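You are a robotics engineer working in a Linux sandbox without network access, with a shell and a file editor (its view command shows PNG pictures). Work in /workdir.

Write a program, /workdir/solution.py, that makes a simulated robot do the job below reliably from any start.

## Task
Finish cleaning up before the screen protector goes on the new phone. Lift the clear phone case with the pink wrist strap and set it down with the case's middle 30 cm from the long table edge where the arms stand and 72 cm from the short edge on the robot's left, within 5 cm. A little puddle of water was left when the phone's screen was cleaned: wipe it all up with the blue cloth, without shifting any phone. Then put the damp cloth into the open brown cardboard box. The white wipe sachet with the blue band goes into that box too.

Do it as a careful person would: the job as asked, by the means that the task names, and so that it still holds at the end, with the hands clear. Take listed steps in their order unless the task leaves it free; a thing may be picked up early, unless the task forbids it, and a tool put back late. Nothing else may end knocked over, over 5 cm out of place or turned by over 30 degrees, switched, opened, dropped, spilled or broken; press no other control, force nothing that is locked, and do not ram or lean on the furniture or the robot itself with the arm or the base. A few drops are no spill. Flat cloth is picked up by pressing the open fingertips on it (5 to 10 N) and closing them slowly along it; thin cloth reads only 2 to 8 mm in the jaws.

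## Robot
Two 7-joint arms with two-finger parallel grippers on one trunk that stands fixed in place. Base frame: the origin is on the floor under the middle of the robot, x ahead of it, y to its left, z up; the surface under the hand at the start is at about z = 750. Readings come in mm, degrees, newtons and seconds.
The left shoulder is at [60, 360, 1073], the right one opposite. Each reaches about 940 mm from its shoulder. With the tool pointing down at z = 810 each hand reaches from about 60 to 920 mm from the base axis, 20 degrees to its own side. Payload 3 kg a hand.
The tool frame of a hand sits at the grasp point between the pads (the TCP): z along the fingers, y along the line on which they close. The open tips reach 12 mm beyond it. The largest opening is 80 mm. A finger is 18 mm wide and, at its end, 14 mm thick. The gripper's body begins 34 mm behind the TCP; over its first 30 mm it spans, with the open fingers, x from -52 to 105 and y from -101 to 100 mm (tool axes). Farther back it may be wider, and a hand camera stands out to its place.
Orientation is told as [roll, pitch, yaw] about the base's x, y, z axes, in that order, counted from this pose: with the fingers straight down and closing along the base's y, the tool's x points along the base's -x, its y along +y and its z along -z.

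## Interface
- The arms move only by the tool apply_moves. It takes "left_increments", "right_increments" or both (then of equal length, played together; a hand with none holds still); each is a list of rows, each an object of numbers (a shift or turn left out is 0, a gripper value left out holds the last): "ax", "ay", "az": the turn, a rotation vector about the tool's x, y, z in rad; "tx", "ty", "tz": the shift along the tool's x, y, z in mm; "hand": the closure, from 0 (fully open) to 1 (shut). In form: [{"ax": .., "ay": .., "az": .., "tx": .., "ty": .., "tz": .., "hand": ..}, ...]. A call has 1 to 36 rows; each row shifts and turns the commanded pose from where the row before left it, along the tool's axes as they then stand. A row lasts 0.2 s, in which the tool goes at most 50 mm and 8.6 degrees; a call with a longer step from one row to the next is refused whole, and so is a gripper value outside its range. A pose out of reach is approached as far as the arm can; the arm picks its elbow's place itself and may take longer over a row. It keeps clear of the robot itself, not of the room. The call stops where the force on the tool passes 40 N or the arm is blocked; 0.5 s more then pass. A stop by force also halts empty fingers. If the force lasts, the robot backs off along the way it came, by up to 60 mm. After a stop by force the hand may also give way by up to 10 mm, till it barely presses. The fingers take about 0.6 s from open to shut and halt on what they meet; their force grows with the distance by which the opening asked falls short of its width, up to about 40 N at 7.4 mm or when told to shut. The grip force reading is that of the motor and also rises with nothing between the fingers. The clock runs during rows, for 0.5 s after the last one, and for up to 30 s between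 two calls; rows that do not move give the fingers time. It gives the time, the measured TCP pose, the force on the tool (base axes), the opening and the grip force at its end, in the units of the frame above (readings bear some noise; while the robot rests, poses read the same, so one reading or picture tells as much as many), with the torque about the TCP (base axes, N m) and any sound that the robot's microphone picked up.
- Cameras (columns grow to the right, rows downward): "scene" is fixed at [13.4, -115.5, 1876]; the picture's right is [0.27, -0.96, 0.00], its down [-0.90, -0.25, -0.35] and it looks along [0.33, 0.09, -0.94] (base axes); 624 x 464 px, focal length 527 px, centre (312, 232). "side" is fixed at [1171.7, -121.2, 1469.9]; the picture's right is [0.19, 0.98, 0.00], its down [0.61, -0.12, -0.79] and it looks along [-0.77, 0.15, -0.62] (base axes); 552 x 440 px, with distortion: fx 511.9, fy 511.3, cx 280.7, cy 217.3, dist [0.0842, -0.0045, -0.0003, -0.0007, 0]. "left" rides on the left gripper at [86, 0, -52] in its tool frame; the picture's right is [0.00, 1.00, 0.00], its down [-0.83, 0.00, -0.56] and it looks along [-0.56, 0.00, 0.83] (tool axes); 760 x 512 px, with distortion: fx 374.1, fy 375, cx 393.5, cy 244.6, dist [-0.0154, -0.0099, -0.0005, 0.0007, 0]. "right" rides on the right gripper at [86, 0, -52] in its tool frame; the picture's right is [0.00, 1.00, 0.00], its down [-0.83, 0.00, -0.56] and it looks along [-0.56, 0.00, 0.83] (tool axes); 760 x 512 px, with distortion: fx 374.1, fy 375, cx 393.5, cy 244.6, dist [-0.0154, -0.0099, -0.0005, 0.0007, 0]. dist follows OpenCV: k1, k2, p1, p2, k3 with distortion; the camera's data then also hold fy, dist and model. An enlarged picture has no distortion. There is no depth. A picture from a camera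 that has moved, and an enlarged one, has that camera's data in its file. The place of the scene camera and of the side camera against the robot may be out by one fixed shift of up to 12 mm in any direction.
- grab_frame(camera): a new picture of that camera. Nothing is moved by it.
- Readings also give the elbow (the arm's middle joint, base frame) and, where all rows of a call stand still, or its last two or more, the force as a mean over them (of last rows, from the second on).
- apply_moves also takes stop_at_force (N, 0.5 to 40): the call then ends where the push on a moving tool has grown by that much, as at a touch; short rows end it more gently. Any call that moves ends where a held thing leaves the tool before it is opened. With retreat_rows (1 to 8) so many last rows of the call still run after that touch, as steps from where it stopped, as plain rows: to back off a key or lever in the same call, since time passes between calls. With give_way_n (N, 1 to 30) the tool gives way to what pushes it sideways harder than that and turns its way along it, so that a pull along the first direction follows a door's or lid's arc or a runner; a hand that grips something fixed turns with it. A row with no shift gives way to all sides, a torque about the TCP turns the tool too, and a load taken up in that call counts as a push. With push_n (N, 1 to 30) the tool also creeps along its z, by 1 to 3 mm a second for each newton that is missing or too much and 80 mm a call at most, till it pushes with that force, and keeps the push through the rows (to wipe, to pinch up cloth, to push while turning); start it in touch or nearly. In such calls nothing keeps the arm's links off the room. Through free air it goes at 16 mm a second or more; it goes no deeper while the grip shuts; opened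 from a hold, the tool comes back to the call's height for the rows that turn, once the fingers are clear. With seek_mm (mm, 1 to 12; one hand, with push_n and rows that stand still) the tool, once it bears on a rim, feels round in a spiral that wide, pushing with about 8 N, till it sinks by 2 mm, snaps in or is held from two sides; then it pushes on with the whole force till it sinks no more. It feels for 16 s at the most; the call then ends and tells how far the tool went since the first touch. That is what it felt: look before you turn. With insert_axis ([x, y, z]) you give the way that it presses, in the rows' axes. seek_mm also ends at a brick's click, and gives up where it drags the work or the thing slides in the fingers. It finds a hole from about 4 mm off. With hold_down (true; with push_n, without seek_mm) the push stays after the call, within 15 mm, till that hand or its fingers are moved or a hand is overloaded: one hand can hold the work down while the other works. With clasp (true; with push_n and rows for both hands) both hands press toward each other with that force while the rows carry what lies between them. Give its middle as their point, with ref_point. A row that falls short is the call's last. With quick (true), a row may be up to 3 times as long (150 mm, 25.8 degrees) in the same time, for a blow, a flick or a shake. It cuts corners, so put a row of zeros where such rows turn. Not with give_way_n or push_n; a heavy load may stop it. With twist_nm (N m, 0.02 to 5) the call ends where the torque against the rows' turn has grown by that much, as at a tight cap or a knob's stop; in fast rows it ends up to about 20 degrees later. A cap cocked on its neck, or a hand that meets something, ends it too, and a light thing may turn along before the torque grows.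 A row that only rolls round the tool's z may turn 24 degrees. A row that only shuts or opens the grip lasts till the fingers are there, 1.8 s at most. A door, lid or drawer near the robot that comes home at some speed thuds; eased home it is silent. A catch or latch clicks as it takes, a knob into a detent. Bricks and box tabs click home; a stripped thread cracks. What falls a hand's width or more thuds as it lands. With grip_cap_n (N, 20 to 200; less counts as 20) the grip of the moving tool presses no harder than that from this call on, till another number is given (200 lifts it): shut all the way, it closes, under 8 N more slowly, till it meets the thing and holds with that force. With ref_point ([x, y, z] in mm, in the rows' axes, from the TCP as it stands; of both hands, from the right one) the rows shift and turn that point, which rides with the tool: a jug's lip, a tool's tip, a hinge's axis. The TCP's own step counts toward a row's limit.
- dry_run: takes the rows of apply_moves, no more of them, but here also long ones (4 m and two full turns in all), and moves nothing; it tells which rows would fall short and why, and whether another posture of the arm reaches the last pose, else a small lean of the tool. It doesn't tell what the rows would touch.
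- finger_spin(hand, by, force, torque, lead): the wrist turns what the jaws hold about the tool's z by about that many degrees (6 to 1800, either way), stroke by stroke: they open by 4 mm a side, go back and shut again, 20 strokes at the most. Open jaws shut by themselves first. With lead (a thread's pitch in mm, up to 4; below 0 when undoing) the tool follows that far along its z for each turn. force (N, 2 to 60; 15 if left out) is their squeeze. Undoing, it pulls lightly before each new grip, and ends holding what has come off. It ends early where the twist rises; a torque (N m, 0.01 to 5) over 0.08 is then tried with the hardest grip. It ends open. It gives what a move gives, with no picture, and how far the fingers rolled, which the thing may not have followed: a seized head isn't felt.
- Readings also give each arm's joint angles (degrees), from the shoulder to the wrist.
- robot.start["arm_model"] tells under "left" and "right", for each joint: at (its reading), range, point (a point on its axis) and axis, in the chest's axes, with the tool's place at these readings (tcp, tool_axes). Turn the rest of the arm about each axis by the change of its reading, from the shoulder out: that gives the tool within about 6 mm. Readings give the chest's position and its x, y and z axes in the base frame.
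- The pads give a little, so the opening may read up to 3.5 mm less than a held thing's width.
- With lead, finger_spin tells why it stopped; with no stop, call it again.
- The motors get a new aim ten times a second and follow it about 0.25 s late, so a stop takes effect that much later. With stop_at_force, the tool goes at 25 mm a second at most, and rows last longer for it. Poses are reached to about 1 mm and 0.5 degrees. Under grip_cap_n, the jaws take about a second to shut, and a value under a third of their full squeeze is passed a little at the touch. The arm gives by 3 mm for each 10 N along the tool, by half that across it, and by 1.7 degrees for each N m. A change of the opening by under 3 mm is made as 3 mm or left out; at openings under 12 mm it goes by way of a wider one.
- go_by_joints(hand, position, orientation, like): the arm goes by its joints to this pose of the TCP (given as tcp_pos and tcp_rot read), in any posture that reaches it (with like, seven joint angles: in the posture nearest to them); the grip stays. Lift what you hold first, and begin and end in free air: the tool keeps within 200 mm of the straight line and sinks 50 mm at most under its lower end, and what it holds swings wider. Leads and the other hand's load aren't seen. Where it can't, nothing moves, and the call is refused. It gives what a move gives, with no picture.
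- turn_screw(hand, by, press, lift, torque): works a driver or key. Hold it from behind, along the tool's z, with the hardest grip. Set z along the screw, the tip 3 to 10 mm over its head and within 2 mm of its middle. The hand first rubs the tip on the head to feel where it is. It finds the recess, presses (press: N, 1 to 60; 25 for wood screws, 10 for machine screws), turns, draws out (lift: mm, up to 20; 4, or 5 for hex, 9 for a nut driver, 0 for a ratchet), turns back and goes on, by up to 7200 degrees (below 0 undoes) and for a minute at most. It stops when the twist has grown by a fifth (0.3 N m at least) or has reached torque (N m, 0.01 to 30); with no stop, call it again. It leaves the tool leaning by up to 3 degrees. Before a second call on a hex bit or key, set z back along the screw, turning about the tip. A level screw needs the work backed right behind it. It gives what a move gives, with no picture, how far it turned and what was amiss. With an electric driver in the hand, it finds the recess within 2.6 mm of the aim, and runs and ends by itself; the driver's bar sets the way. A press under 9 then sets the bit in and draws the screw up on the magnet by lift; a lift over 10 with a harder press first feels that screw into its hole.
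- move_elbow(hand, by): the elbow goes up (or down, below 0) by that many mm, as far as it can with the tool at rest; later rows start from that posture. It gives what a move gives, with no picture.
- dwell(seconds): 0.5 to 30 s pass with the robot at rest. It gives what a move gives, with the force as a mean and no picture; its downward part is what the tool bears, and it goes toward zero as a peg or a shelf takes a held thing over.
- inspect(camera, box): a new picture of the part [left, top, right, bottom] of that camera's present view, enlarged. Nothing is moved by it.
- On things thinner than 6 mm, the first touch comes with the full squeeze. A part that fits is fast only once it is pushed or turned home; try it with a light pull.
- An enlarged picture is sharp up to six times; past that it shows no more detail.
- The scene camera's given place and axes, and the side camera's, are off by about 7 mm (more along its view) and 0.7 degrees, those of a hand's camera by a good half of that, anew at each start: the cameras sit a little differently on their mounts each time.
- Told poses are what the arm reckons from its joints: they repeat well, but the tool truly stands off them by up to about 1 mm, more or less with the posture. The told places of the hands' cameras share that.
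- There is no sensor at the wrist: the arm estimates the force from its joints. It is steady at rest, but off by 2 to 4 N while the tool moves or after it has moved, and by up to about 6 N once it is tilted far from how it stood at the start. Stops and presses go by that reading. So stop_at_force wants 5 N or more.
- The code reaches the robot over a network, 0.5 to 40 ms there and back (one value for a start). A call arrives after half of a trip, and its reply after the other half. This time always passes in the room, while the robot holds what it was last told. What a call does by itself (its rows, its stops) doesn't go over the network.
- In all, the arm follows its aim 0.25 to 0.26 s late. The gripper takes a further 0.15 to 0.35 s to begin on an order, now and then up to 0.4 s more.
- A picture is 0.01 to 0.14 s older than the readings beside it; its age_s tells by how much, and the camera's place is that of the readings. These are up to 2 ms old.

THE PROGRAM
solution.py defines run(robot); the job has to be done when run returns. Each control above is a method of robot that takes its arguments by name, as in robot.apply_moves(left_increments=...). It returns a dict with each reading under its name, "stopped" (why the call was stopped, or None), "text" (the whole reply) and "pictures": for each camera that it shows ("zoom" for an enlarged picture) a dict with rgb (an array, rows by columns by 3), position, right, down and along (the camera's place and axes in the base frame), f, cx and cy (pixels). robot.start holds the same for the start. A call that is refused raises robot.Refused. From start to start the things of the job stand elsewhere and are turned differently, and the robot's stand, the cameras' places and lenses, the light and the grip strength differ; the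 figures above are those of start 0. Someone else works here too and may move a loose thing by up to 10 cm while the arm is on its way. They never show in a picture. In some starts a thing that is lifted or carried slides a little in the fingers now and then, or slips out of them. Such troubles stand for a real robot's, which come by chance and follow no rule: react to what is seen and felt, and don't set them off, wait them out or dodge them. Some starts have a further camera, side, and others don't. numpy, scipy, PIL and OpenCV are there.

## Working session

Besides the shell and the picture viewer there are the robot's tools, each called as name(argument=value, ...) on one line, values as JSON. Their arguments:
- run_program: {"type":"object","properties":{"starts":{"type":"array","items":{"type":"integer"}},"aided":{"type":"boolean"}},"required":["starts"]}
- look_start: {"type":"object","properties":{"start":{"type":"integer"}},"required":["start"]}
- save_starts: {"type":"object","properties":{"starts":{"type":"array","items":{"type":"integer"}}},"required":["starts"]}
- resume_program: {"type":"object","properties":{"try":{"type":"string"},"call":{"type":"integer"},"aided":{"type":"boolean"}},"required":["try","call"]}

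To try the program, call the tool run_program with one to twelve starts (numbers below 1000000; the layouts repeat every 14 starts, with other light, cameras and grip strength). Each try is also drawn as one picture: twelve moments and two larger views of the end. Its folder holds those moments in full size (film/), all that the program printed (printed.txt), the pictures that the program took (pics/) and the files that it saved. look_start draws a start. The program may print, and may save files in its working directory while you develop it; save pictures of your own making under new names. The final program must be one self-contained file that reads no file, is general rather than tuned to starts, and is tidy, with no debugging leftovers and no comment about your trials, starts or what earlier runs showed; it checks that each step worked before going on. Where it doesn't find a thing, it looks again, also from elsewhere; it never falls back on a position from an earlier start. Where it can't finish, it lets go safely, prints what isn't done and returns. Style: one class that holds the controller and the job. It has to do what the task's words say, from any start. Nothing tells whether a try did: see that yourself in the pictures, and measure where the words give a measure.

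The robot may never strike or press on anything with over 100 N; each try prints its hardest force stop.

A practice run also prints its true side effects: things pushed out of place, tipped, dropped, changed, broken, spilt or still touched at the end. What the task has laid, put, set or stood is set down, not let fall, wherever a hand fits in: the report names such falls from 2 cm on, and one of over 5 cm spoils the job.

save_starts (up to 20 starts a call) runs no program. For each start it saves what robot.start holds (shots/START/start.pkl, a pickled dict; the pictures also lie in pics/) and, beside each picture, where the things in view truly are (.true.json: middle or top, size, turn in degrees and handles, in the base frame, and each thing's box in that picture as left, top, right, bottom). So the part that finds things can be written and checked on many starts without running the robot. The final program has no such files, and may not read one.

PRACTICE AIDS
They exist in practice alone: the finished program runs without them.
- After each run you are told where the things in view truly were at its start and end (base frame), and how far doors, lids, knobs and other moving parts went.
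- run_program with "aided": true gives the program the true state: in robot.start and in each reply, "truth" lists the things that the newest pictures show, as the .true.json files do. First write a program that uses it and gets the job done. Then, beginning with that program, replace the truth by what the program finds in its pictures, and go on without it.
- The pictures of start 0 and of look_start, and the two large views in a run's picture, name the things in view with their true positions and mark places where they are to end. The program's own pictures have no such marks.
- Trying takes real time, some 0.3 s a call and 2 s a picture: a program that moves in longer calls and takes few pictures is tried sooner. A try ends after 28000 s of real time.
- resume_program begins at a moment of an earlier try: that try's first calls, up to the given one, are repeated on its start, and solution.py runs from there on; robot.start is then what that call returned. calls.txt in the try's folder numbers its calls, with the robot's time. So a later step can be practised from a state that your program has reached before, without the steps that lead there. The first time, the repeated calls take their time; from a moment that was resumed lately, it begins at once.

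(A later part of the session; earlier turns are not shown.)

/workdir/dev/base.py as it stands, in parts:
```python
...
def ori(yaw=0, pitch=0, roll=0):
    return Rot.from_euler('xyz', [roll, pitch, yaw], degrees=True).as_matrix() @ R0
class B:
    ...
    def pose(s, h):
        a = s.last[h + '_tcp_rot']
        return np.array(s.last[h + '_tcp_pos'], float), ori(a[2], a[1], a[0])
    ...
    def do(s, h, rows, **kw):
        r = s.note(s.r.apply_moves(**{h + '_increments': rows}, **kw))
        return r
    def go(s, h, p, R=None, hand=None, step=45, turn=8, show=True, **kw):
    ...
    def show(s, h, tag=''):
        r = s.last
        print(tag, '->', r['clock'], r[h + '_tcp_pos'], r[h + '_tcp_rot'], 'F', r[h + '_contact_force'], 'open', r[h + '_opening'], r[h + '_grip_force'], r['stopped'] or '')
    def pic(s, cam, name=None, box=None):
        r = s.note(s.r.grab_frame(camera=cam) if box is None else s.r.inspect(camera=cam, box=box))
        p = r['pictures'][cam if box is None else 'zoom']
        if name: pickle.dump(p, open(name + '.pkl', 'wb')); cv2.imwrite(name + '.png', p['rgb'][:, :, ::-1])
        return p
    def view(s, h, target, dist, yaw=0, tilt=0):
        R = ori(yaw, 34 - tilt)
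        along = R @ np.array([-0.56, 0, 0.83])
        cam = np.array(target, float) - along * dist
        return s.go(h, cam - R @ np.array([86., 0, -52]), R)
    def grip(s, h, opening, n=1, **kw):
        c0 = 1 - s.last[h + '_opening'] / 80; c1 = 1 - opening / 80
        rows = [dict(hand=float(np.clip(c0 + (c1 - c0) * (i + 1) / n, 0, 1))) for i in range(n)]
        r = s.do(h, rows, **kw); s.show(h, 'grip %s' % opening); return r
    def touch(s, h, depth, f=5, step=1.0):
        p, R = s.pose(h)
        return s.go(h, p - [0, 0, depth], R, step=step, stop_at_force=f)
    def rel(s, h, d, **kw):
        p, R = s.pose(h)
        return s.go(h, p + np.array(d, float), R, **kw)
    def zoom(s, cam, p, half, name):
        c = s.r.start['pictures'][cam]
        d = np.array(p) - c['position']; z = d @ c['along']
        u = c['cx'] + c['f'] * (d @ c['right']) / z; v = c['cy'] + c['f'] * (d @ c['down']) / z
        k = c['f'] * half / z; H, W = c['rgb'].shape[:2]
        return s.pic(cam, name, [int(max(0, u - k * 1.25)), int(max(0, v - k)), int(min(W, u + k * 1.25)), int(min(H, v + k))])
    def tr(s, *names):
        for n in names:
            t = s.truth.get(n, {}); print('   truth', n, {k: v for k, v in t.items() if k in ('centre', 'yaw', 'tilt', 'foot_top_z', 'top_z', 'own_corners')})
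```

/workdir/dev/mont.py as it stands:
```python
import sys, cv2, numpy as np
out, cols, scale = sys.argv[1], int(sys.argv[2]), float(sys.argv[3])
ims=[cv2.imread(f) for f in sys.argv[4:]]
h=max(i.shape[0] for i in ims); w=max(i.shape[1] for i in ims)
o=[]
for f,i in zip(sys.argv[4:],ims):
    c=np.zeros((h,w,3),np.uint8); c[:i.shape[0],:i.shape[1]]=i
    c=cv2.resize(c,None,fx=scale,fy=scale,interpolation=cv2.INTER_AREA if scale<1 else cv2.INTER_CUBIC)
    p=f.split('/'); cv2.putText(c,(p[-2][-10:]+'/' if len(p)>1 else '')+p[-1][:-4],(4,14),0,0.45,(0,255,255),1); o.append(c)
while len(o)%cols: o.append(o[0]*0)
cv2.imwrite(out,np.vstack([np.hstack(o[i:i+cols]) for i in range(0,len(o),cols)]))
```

run_program(starts=[0], aided=true)

```text
start 0: the program ran to its end; ended at 57 s after 36 calls; force stops 0; side effects: cloth is still touched; cloth was laid on the spill, not wiped over it; picture: runs/003_start0/film.png
truly, at the start (base frame, mm): clear phone case middle [572.0, 334.0, 758.0], turned -133.0 degrees; clear middle patch top [500.0, -270.0, 750.0], turned -90.0 degrees; wet wipe sachet middle [282.0, -119.0, 751.0], turned -116.0 degrees; open cardboard box middle [573.0, -20.0, 815.0], turned -90.0 degrees; microfibre cloth middle [344.0, 318.0, 751.0], its own corners [[262.0, 388.0, 751.0], [274.0, 241.0, 751.0], [421.0, 249.0, 751.0], [409.0, 396.0, 751.0]], 100% lying open; felt squeegee middle [759.0, -185.0, 753.0], turned -78.0 degrees; screen protector middle [536.0, 354.0, 751.0], turned -170.0 degrees; backing film middle [540.0, 355.0, 751.0], turned -170.0 degrees; paper sleeve middle [534.0, 369.0, 752.0]; strap collar middle [647.0, 258.0, 756.0], turned to -0.8 degrees (shut -95.0, open 95.0); wrist strap middle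 [643.0, 203.0, 754.0]; new phone middle [400.0, 150.0, 755.0], turned -90.0 degrees; fitting tray middle [785.0, -20.0, 756.0], turned -2.0 degrees
truly, at the end (base frame, mm): clear phone case middle [493.0, -276.0, 756.0], turned -96.0 degrees; clear middle patch top [500.0, -270.0, 750.0], turned -90.0 degrees; wet wipe sachet middle [282.0, -119.0, 751.0], turned -116.0 degrees; open cardboard box middle [573.0, -9.0, 815.0], turned -92.0 degrees; microfibre cloth middle [342.0, 320.0, 891.0], its own corners [[270.0, 346.0, 867.0], [289.0, 282.0, 858.0], [411.0, 291.0, 868.0], [384.0, 350.0, 852.0]], 28% lying open; new phone middle [400.0, 150.0, 755.0], turned -90.0 degrees; screen protector middle [536.0, 354.0, 752.0], turned -170.0 degrees; paper sleeve middle [534.0, 369.0, 752.0]; backing film middle [540.0, 355.0, 751.0], turned -170.0 degrees; trapezium card middle [336.0, -491.0, 750.0], turned -86.0 degrees; strap collar middle [600.0, -273.0, 756.0], turned to 0.1 degrees (shut -95.0, open 95.0); triangle card middle [419.0, -481.0, 751.0], turned -54.0 degrees
truly, parts that move: strap collar turns from -95 (shut) to 95 (open) degrees: -0.8 at the start, -1.2 to 93.6 on the way, 0.1 at the end; strap ring turns from -55 (shut) to 105 (open) degrees: -1.9 at the start, -1.9 to 53.8 on the way, 53.8 at the end
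_z': [1046.0, 1059.0]}
   truth wrist strap {'centre': [576.0, -282.0, 977.0], 'top_z': 1024.0}
go [ 580 -240  900] -> 24.4 [579.2, -239.2, 900.8] [0.0, -0.1, 0.1] F [-1.7, -0.5, 0.1] open 1.3 40.3 
go [ 525 -229  785] -> 27.2 [526.6, -229.8, 788.1] [-0.3, -0.9, 0.2] F [0.0, 0.1, 5.2] open 1.4 39.7 
   truth clear phone case {'centre': [502.0, -270.0, 779.0], 'yaw': -90.0, 'tilt': 6, 'foot_top_z': [763.0, 794.0]}
   truth wrist strap {'centre': [625.0, -279.0, 755.0], 'top_z': 760.0}
go [ 526.6 -229.8  758.1] -> 29.4 [526.8, -229.9, 783.8] [-0.4, -1.0, 0.2] F [-1.1, -0.1, 2.7] open 1.3 39.7 stopped in row 9 (left hand): the force on the tool changed by as much as was asked; the commanded pose now lies on the row's line, as far along as the tool got
   truth clear phone case {'centre': [503.0, -270.0, 772.0], 'yaw': -90.0, 'tilt': 10, 'foot_top_z': [750.0, 793.0]}
grip 26 -> 30.8 [525.3, -229.4, 782.8] [0.0, 0.2, 0.1] F [-1.3, -0.2, -0.1] open 26.2 0.0 
go [ 525.3 -229.4  842.8] -> 32.1 [525.5, -228.9, 842.7] [0.0, 0.2, 0.1] F [1.1, -0.8, 1.2] open 26.2 0.1 
   truth clear phone case {'centre': [493.0, -276.0, 756.0], 'yaw': -96.0, 'tilt': 0, 'foot_top_z': [750.0, 761.0]}
   truth wrist strap {'centre': [651.0, -271.0, 754.0], 'top_z': 757.0}
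go [ 525.5 -228.9 1042.7] -> 33.6 [524.9, -229.9, 1042.6] [0.0, 0.1, 0.1] F [-0.5, -0.4, -0.9] open 26.2 0.0 
go [ 344.  318. 1000.] -> 37.5 [344.2, 318.5, 1000.7] [0.0, 0.1, 0.0] F [-0.5, 0.5, 1.6] open 80.0 0.1 
go [ 250 -150 1000] -> 40.5 [250.0, -149.6, 999.8] [-0.1, 0.0, 0.0] F [-0.6, -0.3, 0.1] open 80.0 0.1 
go [344. 318. 772.] -> 44.5 [343.8, 317.9, 772.2] [0.1, 0.0, 0.0] F [-1.0, -0.7, 1.1] open 80.0 0.1 
go [343.8 317.9 752.2] -> 47.3 [343.4, 317.8, 763.5] [0.0, 0.0, 0.0] F [-1.6, -0.1, 2.2] open 80.0 0.0 stopped in row 11 (left hand): the force on the tool changed by as much as was asked; the commanded pose now lies on the row's line, as far along as the tool got
push -> 48.6 [343.4, 317.8, 763.5] [0.0, 0.0, 0.0] F [-1.9, -0.1, 2.8] open 80.0 0.0 
grip 0 -> 53.4 [343.0, 318.0, 763.4] [0.0, -0.1, 0.1] F [-0.5, -1.0, 6.3] open 2.2 39.5 
grip 0 -> 54.1 [343.0, 318.0, 763.4] [0.1, -0.1, 0.1] F [-0.7, -0.8, 4.8] open 2.2 40.2 
go [343.  318.  913.4] -> 56.8 [342.0, 318.0, 912.4] [0.1, -0.1, 0.2] F [-0.1, -0.9, -1.4] open 2.2 40.0 
   truth microfibre cloth {'centre': [342.0, 320.0, 891.0], 'top_z': 918.0, 'own_corners': [[270.0, 346.0, 867.0], [289.0, 282.0, 858.0], [411.0, 291.0, 868.0], [384.0, 350.0, 852.0]]}
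```

```bash
cd /workdir/runs/003_start0; cut -c1-260 printed.txt | head -24; python3 ../../dev/mont.py ../../view/a.png 3 0.8 c0.png c1.png c2.png c3.png c5.png c6.png d0.png d1.png d2.png
```

```text
go [ 330 -650 1150] -> 3.1 [329.7, -649.9, 1149.9] [-0.1, 0.0, -30.0] F [-0.6, 0.8, 1.3] open 80.0 0.0 
go [618.2 346.9 800. ] -> 5.5 [618.3, 347.1, 800.7] [0.0, 0.1, -42.9] F [-1.8, -2.8, 0.2] open 25.8 0.1 
go [618.2 346.9 774. ] -> 6.2 [618.3, 346.8, 773.5] [0.1, 0.0, -42.8] F [-1.2, -0.5, 0.3] open 25.8 0.0 
go [618.3 346.8 758.5] -> 9.1 [618.9, 347.0, 764.3] [0.0, 0.0, -42.8] F [-1.5, -1.2, 1.1] open 25.8 0.0 stopped in row 12 (left hand): the force on the tool changed by as much as was asked; the commanded pose now lies on the row's line, as far along as the too
go [618.9 347.  764.3] -> 9.8 [618.9, 346.9, 764.3] [0.1, 0.0, -42.8] F [-1.5, -1.2, 1.2] open 25.8 0.1 
go [618.9 346.9 766.3] -> 10.6 [617.8, 346.8, 765.7] [0.1, 0.0, -42.8] F [-1.2, -1.2, 0.5] open 25.8 0.0 
grip 0 -> 12.3 [617.9, 346.9, 765.9] [0.1, 0.0, -43.3] F [-1.1, -1.6, 1.1] open 1.3 40.2 
grip 0 -> 13.0 [617.9, 346.8, 765.9] [0.1, 0.0, -43.3] F [-1.1, -1.5, 1.3] open 1.3 40.2 
go [617.9 346.8 795.9] -> 14.1 [618.3, 347.0, 796.3] [0.1, 0.0, -43.3] F [0.0, -0.4, -0.7] open 1.3 39.9 
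   truth clear phone case {'centre': [573.0, 335.0, 787.0], 'yaw': -133.0, 'tilt': 1, 'foot_top_z': [780.0, 794.0]}
   truth paper sleeve {'centre': [534.0, 369.0, 752.0], 'top_z': 756.0}
go [ 618.3  347.  1066.3] -> 16.8 [617.4, 347.3, 1065.5] [0.1, 0.0, -43.3] F [-0.9, -0.5, 1.7] open 1.3 40.1 
   truth clear phone case {'centre': [572.0, 335.0, 1056.0], 'yaw': -133.0, 'tilt': 1, 'foot_top_z': [1049.0, 1063.0]}
   truth wrist strap {'centre': [643.0, 263.0, 982.0], 'top_z': 1028.0}
go [ 500 -240 1060] -> 22.3 [502.2, -240.5, 1061.2] [-0.2, 0.0, -0.2] F [-0.3, 0.8, -0.3] open 1.3 40.3 
   truth clear phone case {'centre': [478.0, -280.0, 1052.0], 'yaw': -90.0, 'tilt': 1, 'foot_top_z': [1046.0, 1059.0]}
   truth wrist strap {'centre': [576.0, -282.0, 977.0], 'top_z': 1024.0}
go [ 580 -240  900] -> 24.4 [579.2, -239.2, 900.8] [0.0, -0.1, 0.1] F [-1.7, -0.5, 0.1] open 1.3 40.3 
go [ 525 -229  785] -> 27.2 [526.6, -229.8, 788.1] [-0.3, -0.9, 0.2] F [0.0, 0.1, 5.2] open 1.4 39.7 
   truth clear phone case {'centre': [502.0, -270.0, 779.0], 'yaw': -90.0, 'tilt': 6, 'foot_top_z': [763.0, 794.0]}
   truth wrist strap {'centre': [625.0, -279.0, 755.0], 'top_z': 760.0}
go [ 526.6 -229.8  758.1] -> 29.4 [526.8, -229.9, 783.8] [-0.4, -1.0, 0.2] F [-1.1, -0.1, 2.7] open 1.3 39.7 stopped in row 9 (left hand): the force on the tool changed by as much as was asked; the commanded pose now lies on the row's line, as far along as the
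   truth clear phone case {'centre': [503.0, -270.0, 772.0], 'yaw': -90.0, 'tilt': 10, 'foot_top_z': [750.0, 793.0]}
grip 26 -> 30.8 [525.3, -229.4, 782.8] [0.0, 0.2, 0.1] F [-1.3, -0.2, -0.1] open 26.2 0.0 
```

View /workdir/view/a.png

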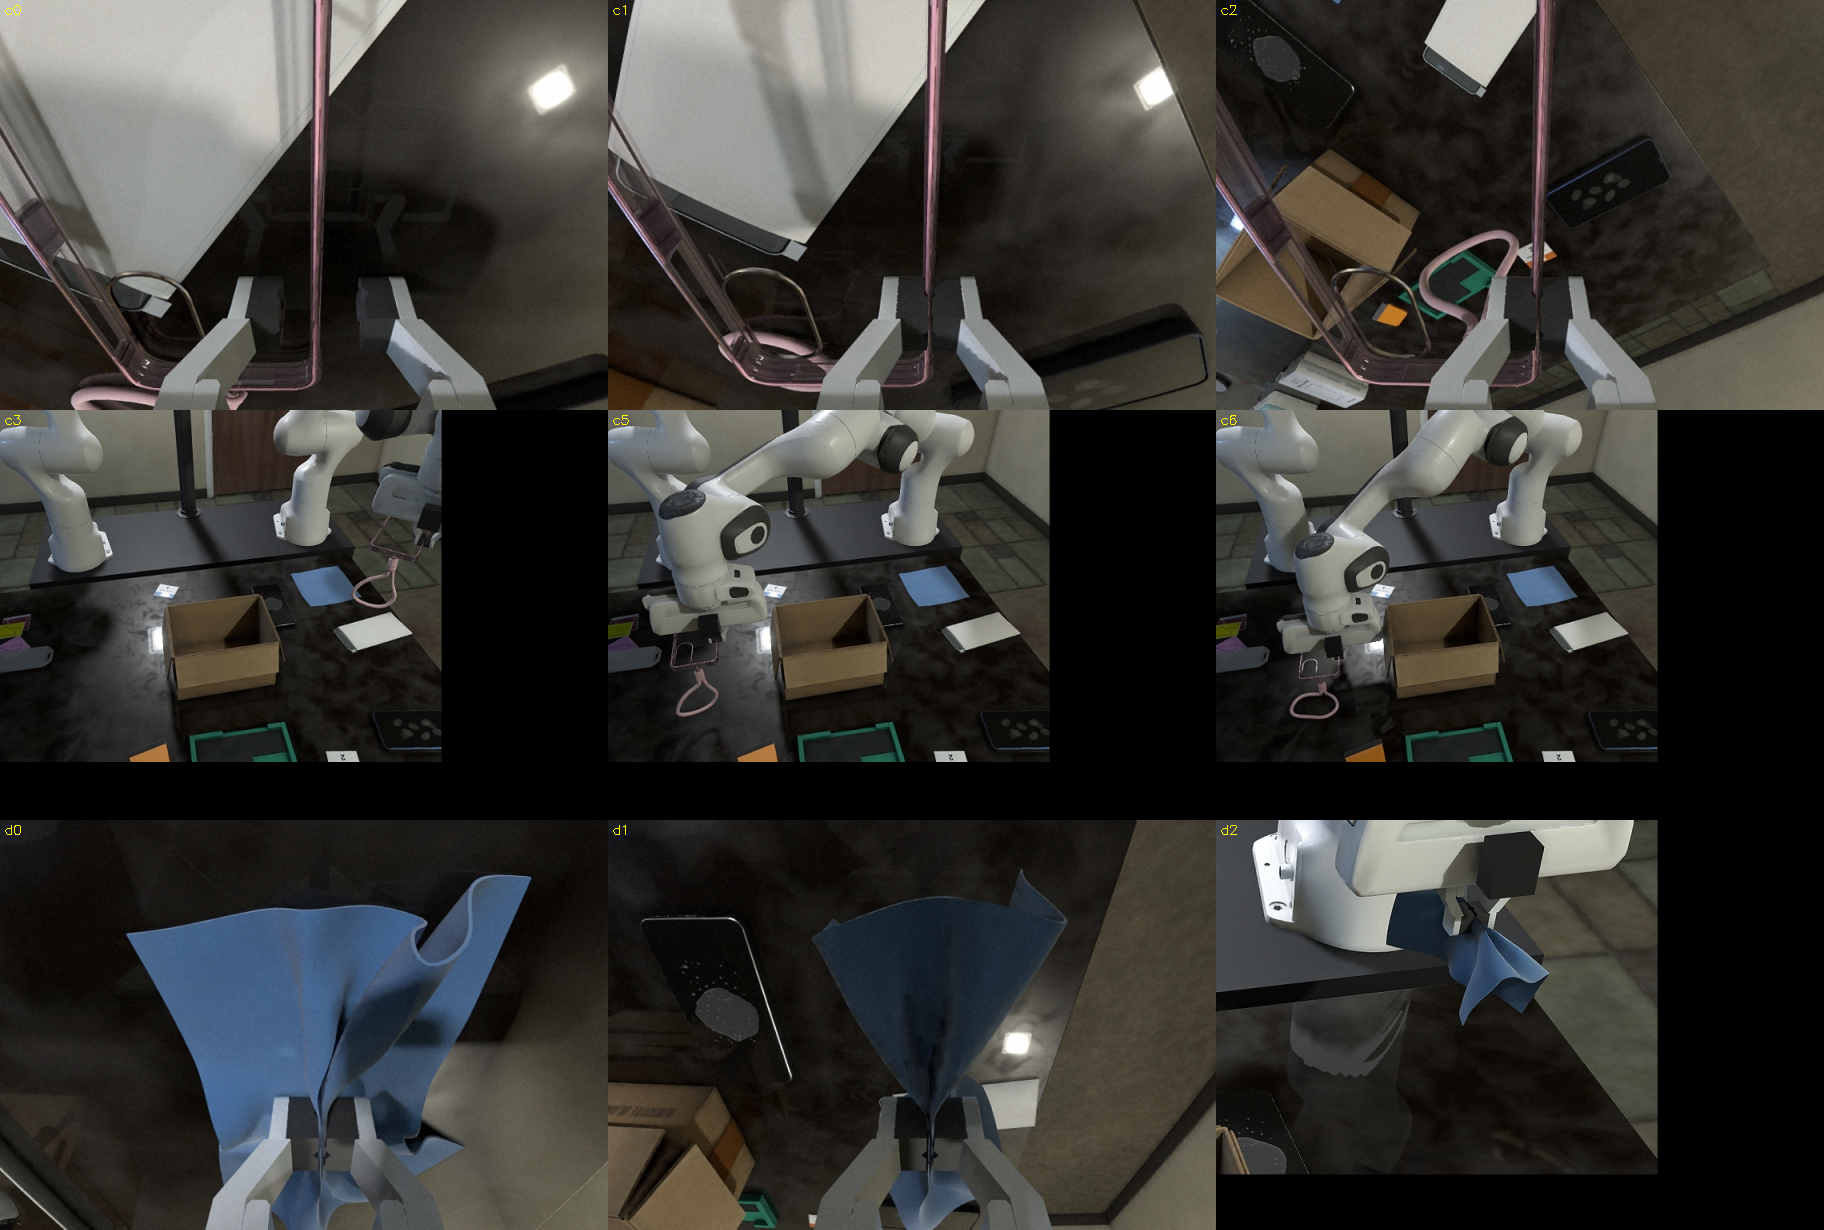

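```bash
cd /workdir; cat > dev/e3.py <<'E'
def run(robot):
    b = B(robot); L = 'left'; Rr = 'right'
    def look(name):
        b.rel(L, [0, 0, 100], step=25)
        b.go(L, [400, 255, 900], ori(0)); b.pic(L, name); b.tr('new phone', 'microfibre cloth')
    b.go(L, [365, 150, 900], ori(0))
    b.go(L, [365, 150, 779], ori(0), step=15); b.pic(L, 'w0')
    b.go(L, [415, 150, 779], ori(0), step=6); b.pic(L, 'w1')
    look('w2')
    b.go(L, [365, 150, 900], ori(0))
    b.go(L, [365, 150, 779], ori(0), step=15)
    b.touch(L, 10); b.tr('new phone')
    p, R = b.pose(L)
    b.go(L, [415, 150, p[2]], ori(0), step=6, push_n=3); b.pic(L, 'w3'); b.tr('new phone')
    look('w4')
    b.go(L, [400, 255, 1000], ori(0))
    b.go(L, [573, -9, 1000], ori(0))
    b.go(L, [573, -9, 860], ori(0), step=15); b.pic(L, 'w5'); b.tr('microfibre cloth')
    b.grip(L, 80); b.do(L, [dict()] * 5)
    b.go(L, [573, -9, 1050], ori(0)); b.pic(L, 'w6'); b.tr('microfibre cloth')
E
cat dev/base.py dev/e3.py > solution.py; tail -3 runs/003_start0/calls.txt
```

```text
34 56.8 s apply_moves
35 56.8 s grab_frame
36 56.8 s inspect
```

resume_program(try="003_start0", call=34, aided=true)

```text
start 0: the program ran to its end; ended at 87 s after 24 calls; force stops 0; side effects: none; picture: runs/004_start0/film.png
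truly, at the start (base frame, mm): clear phone case middle [572.0, 334.0, 758.0], turned -133.0 degrees; clear middle patch top [500.0, -270.0, 750.0], turned -90.0 degrees; wet wipe sachet middle [282.0, -119.0, 751.0], turned -116.0 degrees; open cardboard box middle [573.0, -20.0, 815.0], turned -90.0 degrees; microfibre cloth middle [344.0, 318.0, 751.0], its own corners [[262.0, 388.0, 751.0], [274.0, 241.0, 751.0], [421.0, 249.0, 751.0], [409.0, 396.0, 751.0]], 100% lying open; felt squeegee middle [759.0, -185.0, 753.0], turned -78.0 degrees; screen protector middle [536.0, 354.0, 751.0], turned -170.0 degrees; backing film middle [540.0, 355.0, 751.0], turned -170.0 degrees; paper sleeve middle [534.0, 369.0, 752.0]; strap collar middle [647.0, 258.0, 756.0], turned to -0.8 degrees (shut -95.0, open 95.0); wrist strap middle [643.0, 203.0, 754.0]; new phone middle [400.0, 150.0, 755.0], turned -90.0 degrees; fitting tray middle [785.0, -20.0, 756.0], turned -2.0 degrees
truly, at the end (base frame, mm): clear phone case middle [493.0, -276.0, 756.0], turned -96.0 degrees; clear middle patch top [500.0, -270.0, 750.0], turned -90.0 degrees; wet wipe sachet middle [282.0, -119.0, 751.0], turned -116.0 degrees; open cardboard box middle [573.0, -9.0, 815.0], turned -92.0 degrees; microfibre cloth middle [576.0, -11.0, 768.0], its own corners [[506.0, 38.0, 757.0], [521.0, -40.0, 758.0], [640.0, -32.0, 781.0], [624.0, -14.0, 758.0]], 44% lying open; new phone power key middle [412.0, 112.0, 756.0], slid to -0.0 (shut 0.0, open 1.0); fitting tray middle [785.0, -20.0, 756.0], turned -2.0 degrees; new phone middle [400.0, 150.0, 755.0], turned -90.0 degrees; felt squeegee middle [759.0, -185.0, 753.0], turned -78.0 degrees; strap collar middle [600.0, -273.0, 756.0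], turned to 0.1 degrees (shut -95.0, open 95.0); strap ring middle [582.0, -280.0, 756.0], turned to 53.8 degrees (shut -55.0, open 105.0); wrist strap middle [651.0, -271.0, 754.0]; dry wipe sachet middle [835.0, 155.0, 751.0], turned -100.0 degrees; trapezium card middle [336.0, -491.0, 750.0], turned -86.0 degrees; triangle card middle [419.0, -481.0, 751.0], turned -54.0 degrees
truly, parts that move: strap collar turns from -95 (shut) to 95 (open) degrees: -0.8 at the start, -1.2 to 93.6 on the way, 0.1 at the end; strap ring turns from -55 (shut) to 105 (open) degrees: 53.8 at the start, 53.8 to 53.8 on the way, 53.8 at the end; new phone power key slides from 0 (shut) to 1 (open) mm: -0 at the start, -0 to -0 on the way, -0 at the end
00.4] [0.3, 0.0, 0.3] F [-0.6, -0.6, 0.7] open 2.2 40.1 
   truth new phone {'centre': [400.0, 150.0, 755.0], 'yaw': -90.0, 'tilt': 1, 'foot_top_z': [749.0, 761.0]}
   truth microfibre cloth {'centre': [401.0, 253.0, 880.0], 'top_z': 906.0, 'own_corners': [[325.0, 267.0, 855.0], [357.0, 214.0, 848.0], [470.0, 228.0, 859.0], [450.0, 271.0, 845.0]]}
go [365 150 900] -> 67.3 [366.5, 149.6, 900.3] [0.2, 0.1, -0.1] F [-0.4, -0.1, 0.7] open 2.2 39.4 
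go [365 150 779] -> 70.4 [364.6, 149.8, 778.7] [-0.3, -0.1, -0.1] F [-0.3, -0.8, 2.2] open 2.2 40.2 
go [364.6 149.8 768.7] -> 72.4 [364.4, 149.1, 774.5] [-0.3, -0.1, -0.1] F [-0.5, -1.4, 2.5] open 2.2 40.1 stopped in row 8 (left hand): the force on the tool changed by as much as was asked; the commanded pose now lies on the row's line, as far along as the tool got
   truth new phone {'centre': [400.0, 150.0, 755.0], 'yaw': -90.0, 'tilt': 1, 'foot_top_z': [749.0, 761.0]}
go [415.  150.  774.5] -> 74.7 [414.9, 150.2, 774.6] [-0.2, 0.0, -0.1] F [-2.0, -1.1, 3.4] open 2.2 40.0 
   truth new phone {'centre': [400.0, 150.0, 755.0], 'yaw': -90.0, 'tilt': 1, 'foot_top_z': [749.0, 761.0]}
go [414.9 150.2 874.6] -> 76.1 [414.0, 150.0, 873.6] [-0.3, -0.1, -0.1] F [0.1, -0.8, 0.1] open 2.2 40.0 
go [400 255 900] -> 77.2 [399.9, 254.2, 901.1] [0.0, 0.0, 0.3] F [-1.2, -0.8, 0.7] open 2.2 40.2 
   truth new phone {'centre': [400.0, 150.0, 755.0], 'yaw': -90.0, 'tilt': 1, 'foot_top_z': [749.0, 761.0]}
   truth microfibre cloth {'centre': [401.0, 252.0, 881.0], 'top_z': 907.0, 'own_corners': [[327.0, 268.0, 855.0], [361.0, 211.0, 852.0], [473.0, 237.0, 861.0], [447.0, 275.0, 849.0]]}
go [ 400  255 1000] -> 78.3 [399.8, 255.4, 1000.0] [0.4, 0.3, -0.2] F [-0.1, -0.6, -0.5] open 2.2 40.1 
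go [ 573   -9 1000] -> 80.4 [573.5, -9.4, 1000.8] [-0.1, -0.1, 0.0] F [0.4, -1.1, 0.3] open 2.2 40.0 
go [573  -9 860] -> 83.0 [573.2, -9.0, 860.2] [-0.1, -0.1, 0.0] F [-1.6, -1.0, 0.0] open 2.2 40.2 
   truth microfibre cloth {'centre': [574.0, -12.0, 842.0], 'top_z': 873.0, 'own_corners': [[501.0, 12.0, 815.0], [528.0, -47.0, 808.0], [640.0, -24.0, 844.0], [627.0, -5.0, 806.0]]}
grip 80 -> 84.3 [573.3, -8.8, 860.2] [-0.1, -0.2, 0.0] F [-1.5, -0.8, -0.1] open 80.0 0.1 
go [ 573   -9 1050] -> 87.5 [573.2, -9.4, 1050.2] [0.2, 0.2, 0.1] F [-0.6, -1.0, 1.1] open 80.0 0.1 
   truth microfibre cloth {'centre': [576.0, -11.0, 768.0], 'top_z': 798.0, 'own_corners': [[506.0, 38.0, 757.0], [521.0, -40.0, 758.0], [640.0, -32.0, 781.0], [624.0, -14.0, 758.0]]}
```

```bash
cd /workdir/runs/004_start0; cut -c1-200 printed.txt | head -5; python3 ../../dev/mont.py ../../view/a.png 3 0.8 w1.png w2.png w3.png w4.png w5.png w6.png
```

```text
go [365 150 900] -> 58.1 [365.0, 149.9, 899.6] [0.2, 0.0, -0.2] F [-1.0, -0.1, 0.3] open 2.2 39.7 
go [365 150 779] -> 60.4 [365.6, 149.8, 779.3] [-0.2, -0.1, -0.1] F [0.0, -0.2, 1.6] open 2.2 39.9 
go [415 150 779] -> 62.8 [414.9, 150.1, 779.3] [-0.2, 0.0, -0.2] F [0.2, -0.2, 1.9] open 2.2 40.0 
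go [414.9 150.1 879.3] -> 64.1 [414.3, 149.8, 879.3] [-0.2, 0.0, -0.1] F [-0.2, -1.4, 0.1] open 2.2 40.2 
go [400 255 900] -> 65.4 [399.6, 255.0, 900.4] [0.3, 0.0, 0.3] F [-0.6, -0.6, 0.7] open 2.2 40.1 
```

View /workdir/view/a.png

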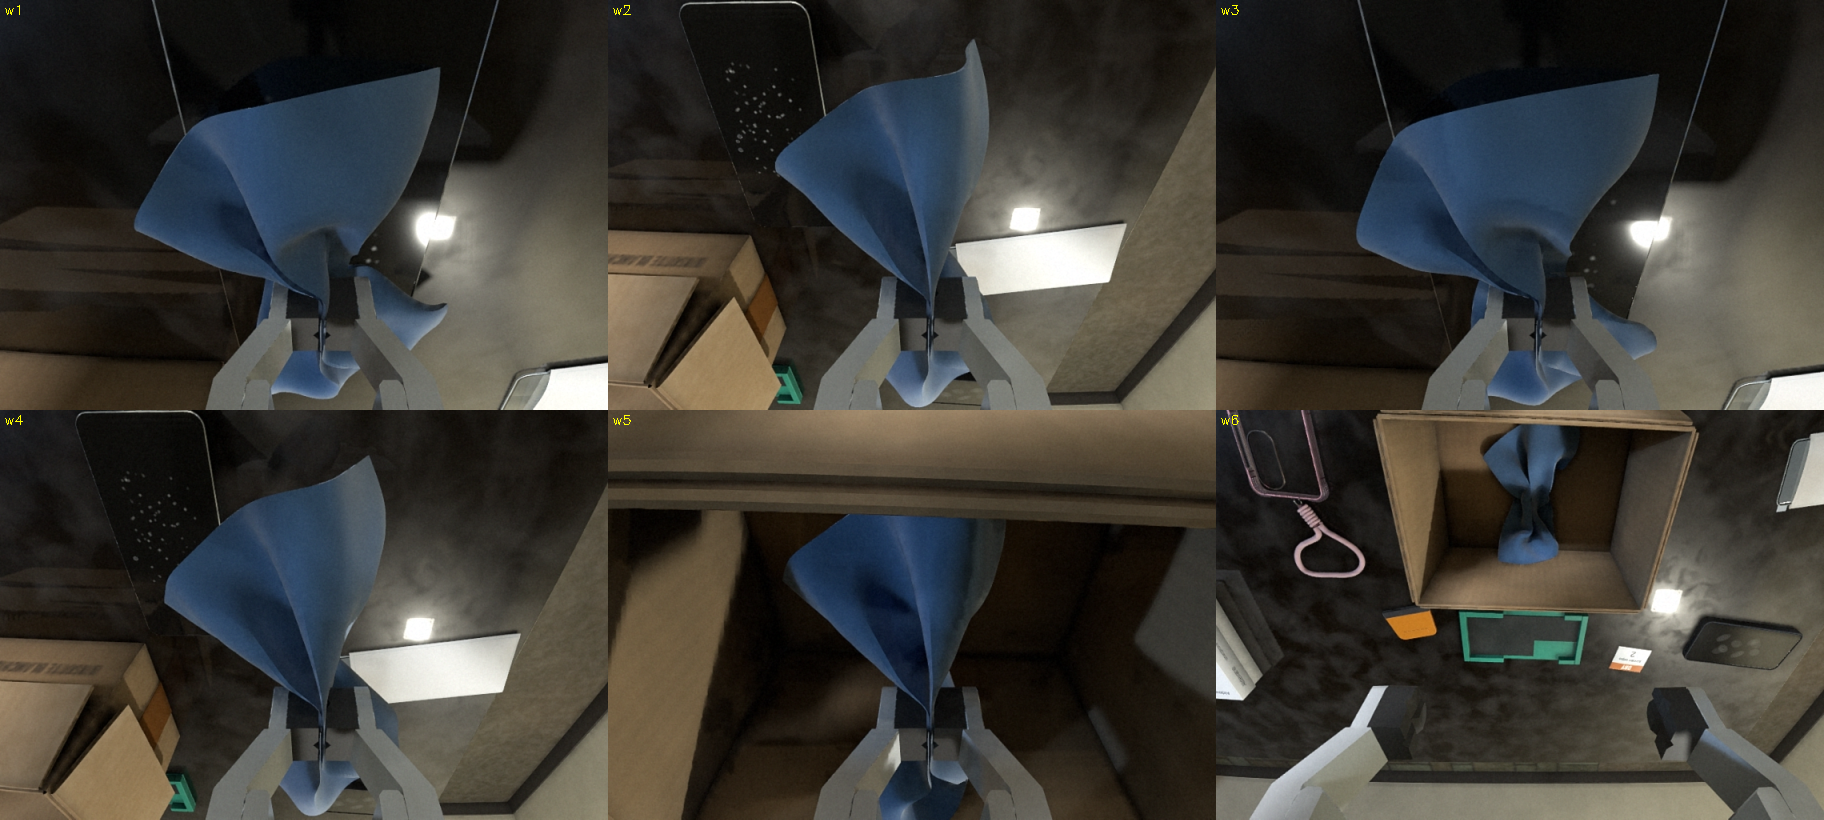

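```bash
cd /workdir; cat > dev/geo.py <<'E'
import numpy as np, cv2, pickle, json
def load(f):
    if f.endswith('.pkl'): return pickle.load(open(f,'rb'))
    d=json.load(open(f[:-4]+'.json')); d={k:(np.array(v,float) if isinstance(v,list) else v) for k,v in d.items()}
    d['rgb']=cv2.imread(f)[:,:,::-1].copy(); return d
def project(p,P):
    d=np.asarray(P,float)-p['position']; z=d@p['along']; x=d@p['right']/z; y=d@p['down']/z
    if p.get('dist') is not None:
        k1,k2,p1,p2,k3=p['dist']; r=x*x+y*y; g=1+k1*r+k2*r*r+k3*r**3
        x,y=x*g+2*p1*x*y+p2*(r+2*x*x), y*g+p1*(r+2*y*y)+2*p2*x*y
    return np.stack([p['cx']+p['f']*x,p['cy']+p.get('fy',p['f'])*y],-1)
def ortho(p,x0,x1,y0,y1,z,res=1.0):
    X,Y=np.meshgrid(np.arange(x0,x1,res),np.arange(y0,y1,res),indexing='ij')
    uv=project(p,np.stack([X,Y,np.full_like(X,z)],-1)).astype(np.float32)
    return cv2.remap(p['rgb'],uv[...,0],uv[...,1],cv2.INTER_LINEAR)
E
python3 - <<'E'
import sys; sys.path.insert(0,'dev')
from geo import *
o=[ortho(load(f),310,490,100,200,760,0.33) for f in ['runs/002_start0/phone_zoom.pkl','runs/004_start0/w2.pkl','runs/004_start0/w4.pkl']]
cv2.imwrite('view/a.png',np.clip(np.hstack(o)[:,:,::-1]*1.8,0,255).astype(np.uint8))
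E
cat > dev/e4.py <<'E'
def run(robot):
    b = B(robot); L = 'left'; Rr = 'right'
    b.go(L, [400, 255, 1050], ori(0))
    b.view(L, [400, 150, 755], 260, 0, 0); b.pic(L, 'phone_zoom', [280, 100, 500, 390])
    b.go(L, [450, 400, 1100], ori(0))
    c = np.array(b.truth['wet wipe sachet']['centre']); yaw = b.truth['wet wipe sachet']['yaw'] + 90
    b.go(Rr, [c[0], c[1], 850], ori(yaw), hand=1 - 75 / 80)
    b.go(Rr, [c[0], c[1], 768], ori(yaw), step=20)
    b.touch(Rr, 12); b.pic(Rr, 's0')
    b.grip(Rr, 0, 1, grip_cap_n=20); b.do(Rr, [dict()] * 5); b.show(Rr); b.pic(Rr, 's1'); b.tr('wet wipe sachet')
    b.rel(Rr, [0, 0, 40], step=10); b.pic(Rr, 's2'); b.tr('wet wipe sachet')
    b.rel(Rr, [0, 0, 160]);  b.tr('wet wipe sachet')
    b.go(Rr, [573, -9, 960], ori(0))
    b.go(Rr, [573, -9, 860], ori(0), step=15); b.pic(Rr, 's3'); b.tr('wet wipe sachet')
    b.grip(Rr, 75); b.do(Rr, [dict()] * 3)
    b.go(Rr, [573, -9, 1050], ori(0)); b.pic(Rr, 's4'); b.tr('wet wipe sachet')
    b.go(Rr, [750, -150, 1100], ori(0))
    for i, y in enumerate((0, 90, 180)):
        b.go(Rr, [750, -150, 1100], ori(-y)); b.zoom('side', [750, -150, 1170], 130, 'h%d' % i)
E
cat dev/base.py dev/e4.py > solution.py; tail -3 runs/004_start0/calls.txt
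```

```text
56 85.8 s apply_moves
57 87.5 s apply_moves
58 87.5 s grab_frame
```

View /workdir/view/a.png

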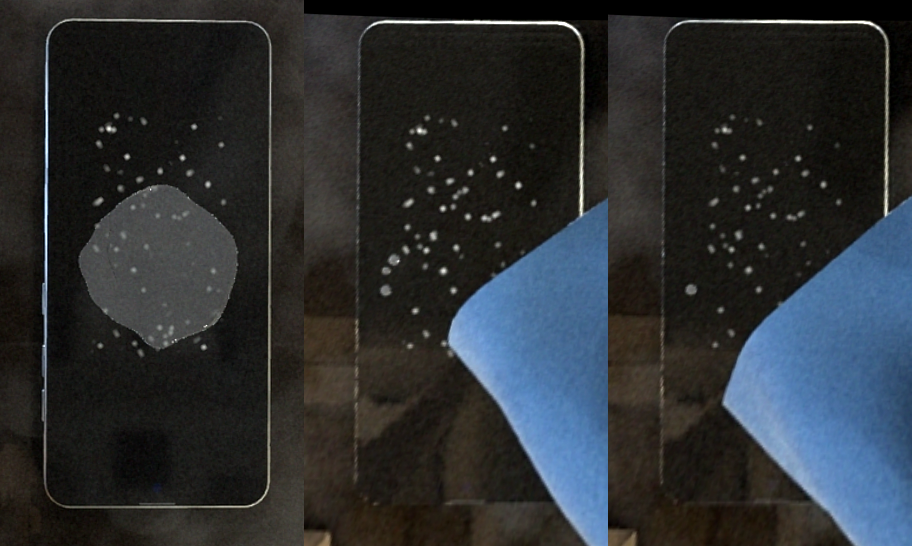

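resume_program(try="004_start0", call=57, aided=true)

```text
start 0: the program crashed; ended at 117 s after 23 calls; force stops 0; side effects: none; picture: runs/005_start0/film.png
truly, at the start (base frame, mm): clear phone case middle [572.0, 334.0, 758.0], turned -133.0 degrees; clear middle patch top [500.0, -270.0, 750.0], turned -90.0 degrees; wet wipe sachet middle [282.0, -119.0, 751.0], turned -116.0 degrees; open cardboard box middle [573.0, -20.0, 815.0], turned -90.0 degrees; microfibre cloth middle [344.0, 318.0, 751.0], its own corners [[262.0, 388.0, 751.0], [274.0, 241.0, 751.0], [421.0, 249.0, 751.0], [409.0, 396.0, 751.0]], 100% lying open; felt squeegee middle [759.0, -185.0, 753.0], turned -78.0 degrees; screen protector middle [536.0, 354.0, 751.0], turned -170.0 degrees; backing film middle [540.0, 355.0, 751.0], turned -170.0 degrees; paper sleeve middle [534.0, 369.0, 752.0]; strap collar middle [647.0, 258.0, 756.0], turned to -0.8 degrees (shut -95.0, open 95.0); wrist strap middle [643.0, 203.0, 754.0]; new phone middle [400.0, 150.0, 755.0], turned -90.0 degrees; fitting tray middle [785.0, -20.0, 756.0], turned -2.0 degrees
truly, at the end (base frame, mm): clear phone case middle [493.0, -276.0, 756.0], turned -96.0 degrees; clear middle patch top [500.0, -270.0, 750.0], turned -90.0 degrees; wet wipe sachet middle [332.0, -62.0, 751.0], turned -107.0 degrees; open cardboard box middle [573.0, -9.0, 815.0], turned -92.0 degrees; microfibre cloth middle [576.0, -11.0, 768.0], its own corners [[506.0, 38.0, 757.0], [521.0, -40.0, 758.0], [640.0, -32.0, 781.0], [624.0, -14.0, 758.0]], 44% lying open; felt squeegee middle [759.0, -185.0, 753.0], turned -78.0 degrees; paper sleeve middle [534.0, 369.0, 752.0]; screen protector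 middle [536.0, 354.0, 752.0], turned -170.0 degrees; backing film middle [540.0, 355.0, 751.0], turned -170.0 degrees; fitting tray middle [785.0, -20.0, 756.0], turned -2.0 degrees; wrist strap middle [651.0, -271.0, 754.0]; strap collar middle [600.0, -273.0, 756.0], turned to 0.1 degrees (shut -95.0, open 95.0); new phone middle [400.0, 150.0, 755.0], turned -90.0 degrees; new phone volume up key middle [448.0, 112.0, 756.0], slid to -0.0 (shut 0.0, open 1.0); new phone volume down key middle [433.0, 112.0, 756.0], slid to -0.0 (shut 0.0, open 1.0); new phone power key middle [412.0, 112.0, 756.0], slid to -0.0 (shut 0.0, open 1.0)
truly, parts that move: strap collar turns from -95 (shut) to 95 (open) degrees: -0.8 at the start, -0.8 to 0.1 on the way, 0.1 at the end; new phone volume up key slides from 0 (shut) to 1 (open) mm: -0 at the start, -0 to -0 on the way, -0 at the end; new phone volume down key slides from 0 (shut) to 1 (open) mm: -0 at the start, -0 to -0 on the way, -0 at the end; new phone power key slides from 0 (shut) to 1 (open) mm: -0 at the start, -0 to -0 on the way, -0 at the end; strap ring turns from -55 (shut) to 105 (open) degrees: 53.8 at the start, 53.8 to 53.8 on the way, 53.8 at the end
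[0.4, 0.1, -25.7] F [-0.6, 0.0, 0.5] open 75.0 0.1 
go [ 282.1 -117.9  756.1] -> 98.2 [282.6, -117.8, 764.2] [0.7, 0.2, -25.6] F [-0.2, 0.8, 1.0] open 75.0 0.8 stopped in row 7 (right hand): the force on the tool changed by as much as was asked; the commanded pose now lies on the row's line, as far along as the tool got
grip 0 -> 101.8 [282.0, -118.1, 764.2] [0.3, -0.2, -25.6] F [-0.3, 0.6, 0.5] open 0.0 23.6 
 -> 103.3 [282.0, -118.1, 764.2] [0.3, -0.2, -25.6] F [-0.3, 0.6, 0.5] open 0.0 23.0 
   truth wet wipe sachet {'centre': [332.0, -62.0, 751.0], 'yaw': -107.0, 'tilt': 0, 'foot_top_z': [750.0, 753.0]}
go [ 282.  -118.1  804.2] -> 104.6 [282.8, -117.8, 803.4] [0.3, -0.1, -25.7] F [-0.5, -0.2, -0.1] open 0.0 22.7 
   truth wet wipe sachet {'centre': [332.0, -62.0, 751.0], 'yaw': -107.0, 'tilt': 0, 'foot_top_z': [750.0, 753.0]}
go [ 282.8 -117.8  963.4] -> 106.3 [282.9, -117.7, 963.3] [0.5, -0.1, -25.6] F [0.4, 0.6, -0.3] open 0.0 23.1 
   truth wet wipe sachet {'centre': [332.0, -62.0, 751.0], 'yaw': -107.0, 'tilt': 0, 'foot_top_z': [750.0, 753.0]}
go [573  -9 960] -> 108.4 [573.7, -11.4, 958.8] [-0.1, 0.4, -0.2] F [-0.5, 0.1, -0.6] open 0.0 22.8 
go [573  -9 860] -> 110.3 [573.3, -8.5, 860.0] [0.1, 0.0, -0.3] F [-0.2, 0.0, 0.0] open 0.0 22.2 
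   truth wet wipe sachet {'centre': [332.0, -62.0, 751.0], 'yaw': -107.0, 'tilt': 0, 'foot_top_z': [750.0, 753.0]}
grip 75 -> 111.6 [573.2, -8.5, 860.9] [0.1, -0.1, 0.0] F [-0.2, -0.3, -0.5] open 75.0 0.1 
go [ 573   -9 1050] -> 114.3 [572.7, -8.6, 1049.1] [0.1, -0.1, 0.0] F [-0.6, 0.3, -0.1] open 75.0 0.0 
   truth wet wipe sachet {'centre': [332.0, -62.0, 751.0], 'yaw': -107.0, 'tilt': 0, 'foot_top_z': [750.0, 753.0]}
go [ 750 -150 1100] -> 116.0 [750.1, -149.3, 1101.0] [-0.2, 0.0, 0.2] F [-1.4, 0.9, 1.5] open 75.0 0.0 
go [ 750 -150 1100] -> 116.8 [749.6, -150.9, 1100.0] [0.0, 0.0, -0.2] F [-0.7, 0.4, 0.9] open 75.0 0.0 
Traceback (most recent call last):
  File "solution.py", line 95, in run
    b.go(Rr, [750, -150, 1100], ori(-y)); b.zoom('side', [750, -150, 1170], 130, 'h%d' % i)
                                          ~~~~~~^^^^^^^^^^^^^^^^^^^^^^^^^^^^^^^^^^^^^^^^^^^
  File "solution.py", line 69, in zoom
    c = s.r.start['pictures'][cam]
        ~~~~~~~~~~~~~~~~~~~~~^^^^^
KeyError: 'side'
```

```bash
cd /workdir/runs/005_start0; cut -c1-200 printed.txt | head -5; python3 ../../dev/mont.py ../../view/a.png 3 0.8 phone_zoom.png s0.png s4.png; grep -rhi "moved\|someone" calls.txt | head
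```

```text
go [ 400  255 1050] -> 89.6 [400.8, 254.6, 1048.6] [-0.1, -0.1, 0.0] F [-1.4, -1.1, 0.0] open 80.0 0.1 
go [442.2 150.  924.1] -> 91.4 [441.7, 150.8, 925.3] [0.0, 34.0, -0.1] F [1.1, -1.3, 1.2] open 80.0 0.0 
go [ 450  400 1100] -> 93.4 [449.2, 399.7, 1099.6] [-0.2, -0.1, 0.2] F [0.0, -0.9, -0.1] open 80.0 0.0 
go [ 282. -119.  850.] -> 94.7 [281.9, -119.5, 850.2] [-0.3, -0.1, -26.1] F [-1.2, -0.3, 0.7] open 75.0 0.1 
go [ 282. -119.  768.] -> 96.3 [282.1, -117.9, 768.1] [0.4, 0.1, -25.7] F [-0.6, 0.0, 0.5] open 75.0 0.1 
```

View /workdir/view/a.png

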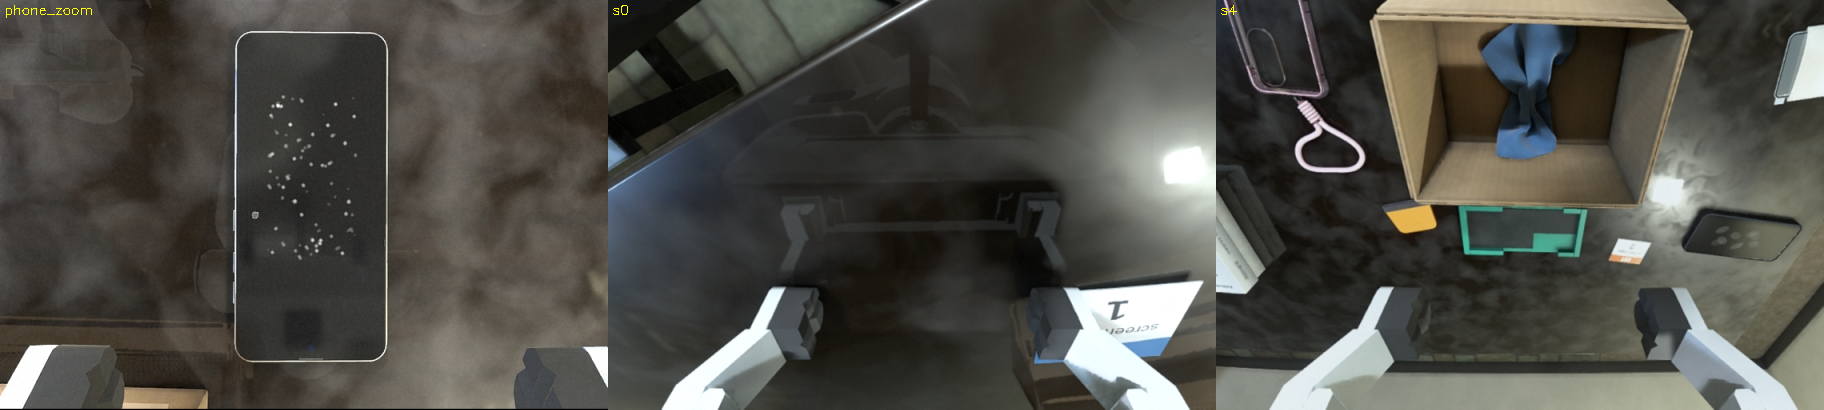

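```bash
cd /workdir; cat > dev/e4.py <<'E'
def run(robot):
    b = B(robot); L = 'left'; Rr = 'right'
    b.go(L, [450, 400, 1100], ori(0))
    for z in (900, 850, 800, 790):
        c = np.array(b.truth['wet wipe sachet']['centre']); yaw = b.truth['wet wipe sachet']['yaw'] + 90
        b.go(Rr, [c[0], c[1], z], ori(yaw), hand=1 - 75 / 80); b.tr('wet wipe sachet')
    b.go(Rr, [c[0], c[1], 768], ori(yaw), step=20)
    b.touch(Rr, 12); b.pic(Rr, 's0')
    b.do(Rr, [dict()] * 3, push_n=3); b.show(Rr)
    b.grip(Rr, 0, 1, grip_cap_n=20); b.do(Rr, [dict()] * 5); b.show(Rr); b.pic(Rr, 's1'); b.tr('wet wipe sachet')
    b.rel(Rr, [0, 0, 40], step=10); b.pic(Rr, 's2'); b.tr('wet wipe sachet')
    b.rel(Rr, [0, 0, 160]);  b.tr('wet wipe sachet')
    b.go(Rr, [573, -9, 960], ori(0))
    b.go(Rr, [573, -9, 860], ori(0), step=15); b.pic(Rr, 's3'); b.tr('wet wipe sachet')
    b.grip(Rr, 75); b.do(Rr, [dict()] * 3)
    b.go(Rr, [573, -9, 1050], ori(0)); b.pic(Rr, 's4'); b.tr('wet wipe sachet')
    b.go(Rr, [600, -180, 1100], ori(0))
    Rl = Rot.from_euler('z', -90, degrees=True).as_matrix() @ ori(0, -56)
    b.go(L, [600, 150, 1100], Rl)
    for i, y in enumerate((0, 90, 180)):
        b.go(Rr, [600, -180, 1100], ori(y)); b.pic(L, 'h%d' % i); pickle.dump(b.pose(Rr), open('h%d_pose.pkl' % i, 'wb'))
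E
cat dev/base.py dev/e4.py > solution.py
```

```text
(no output)
```

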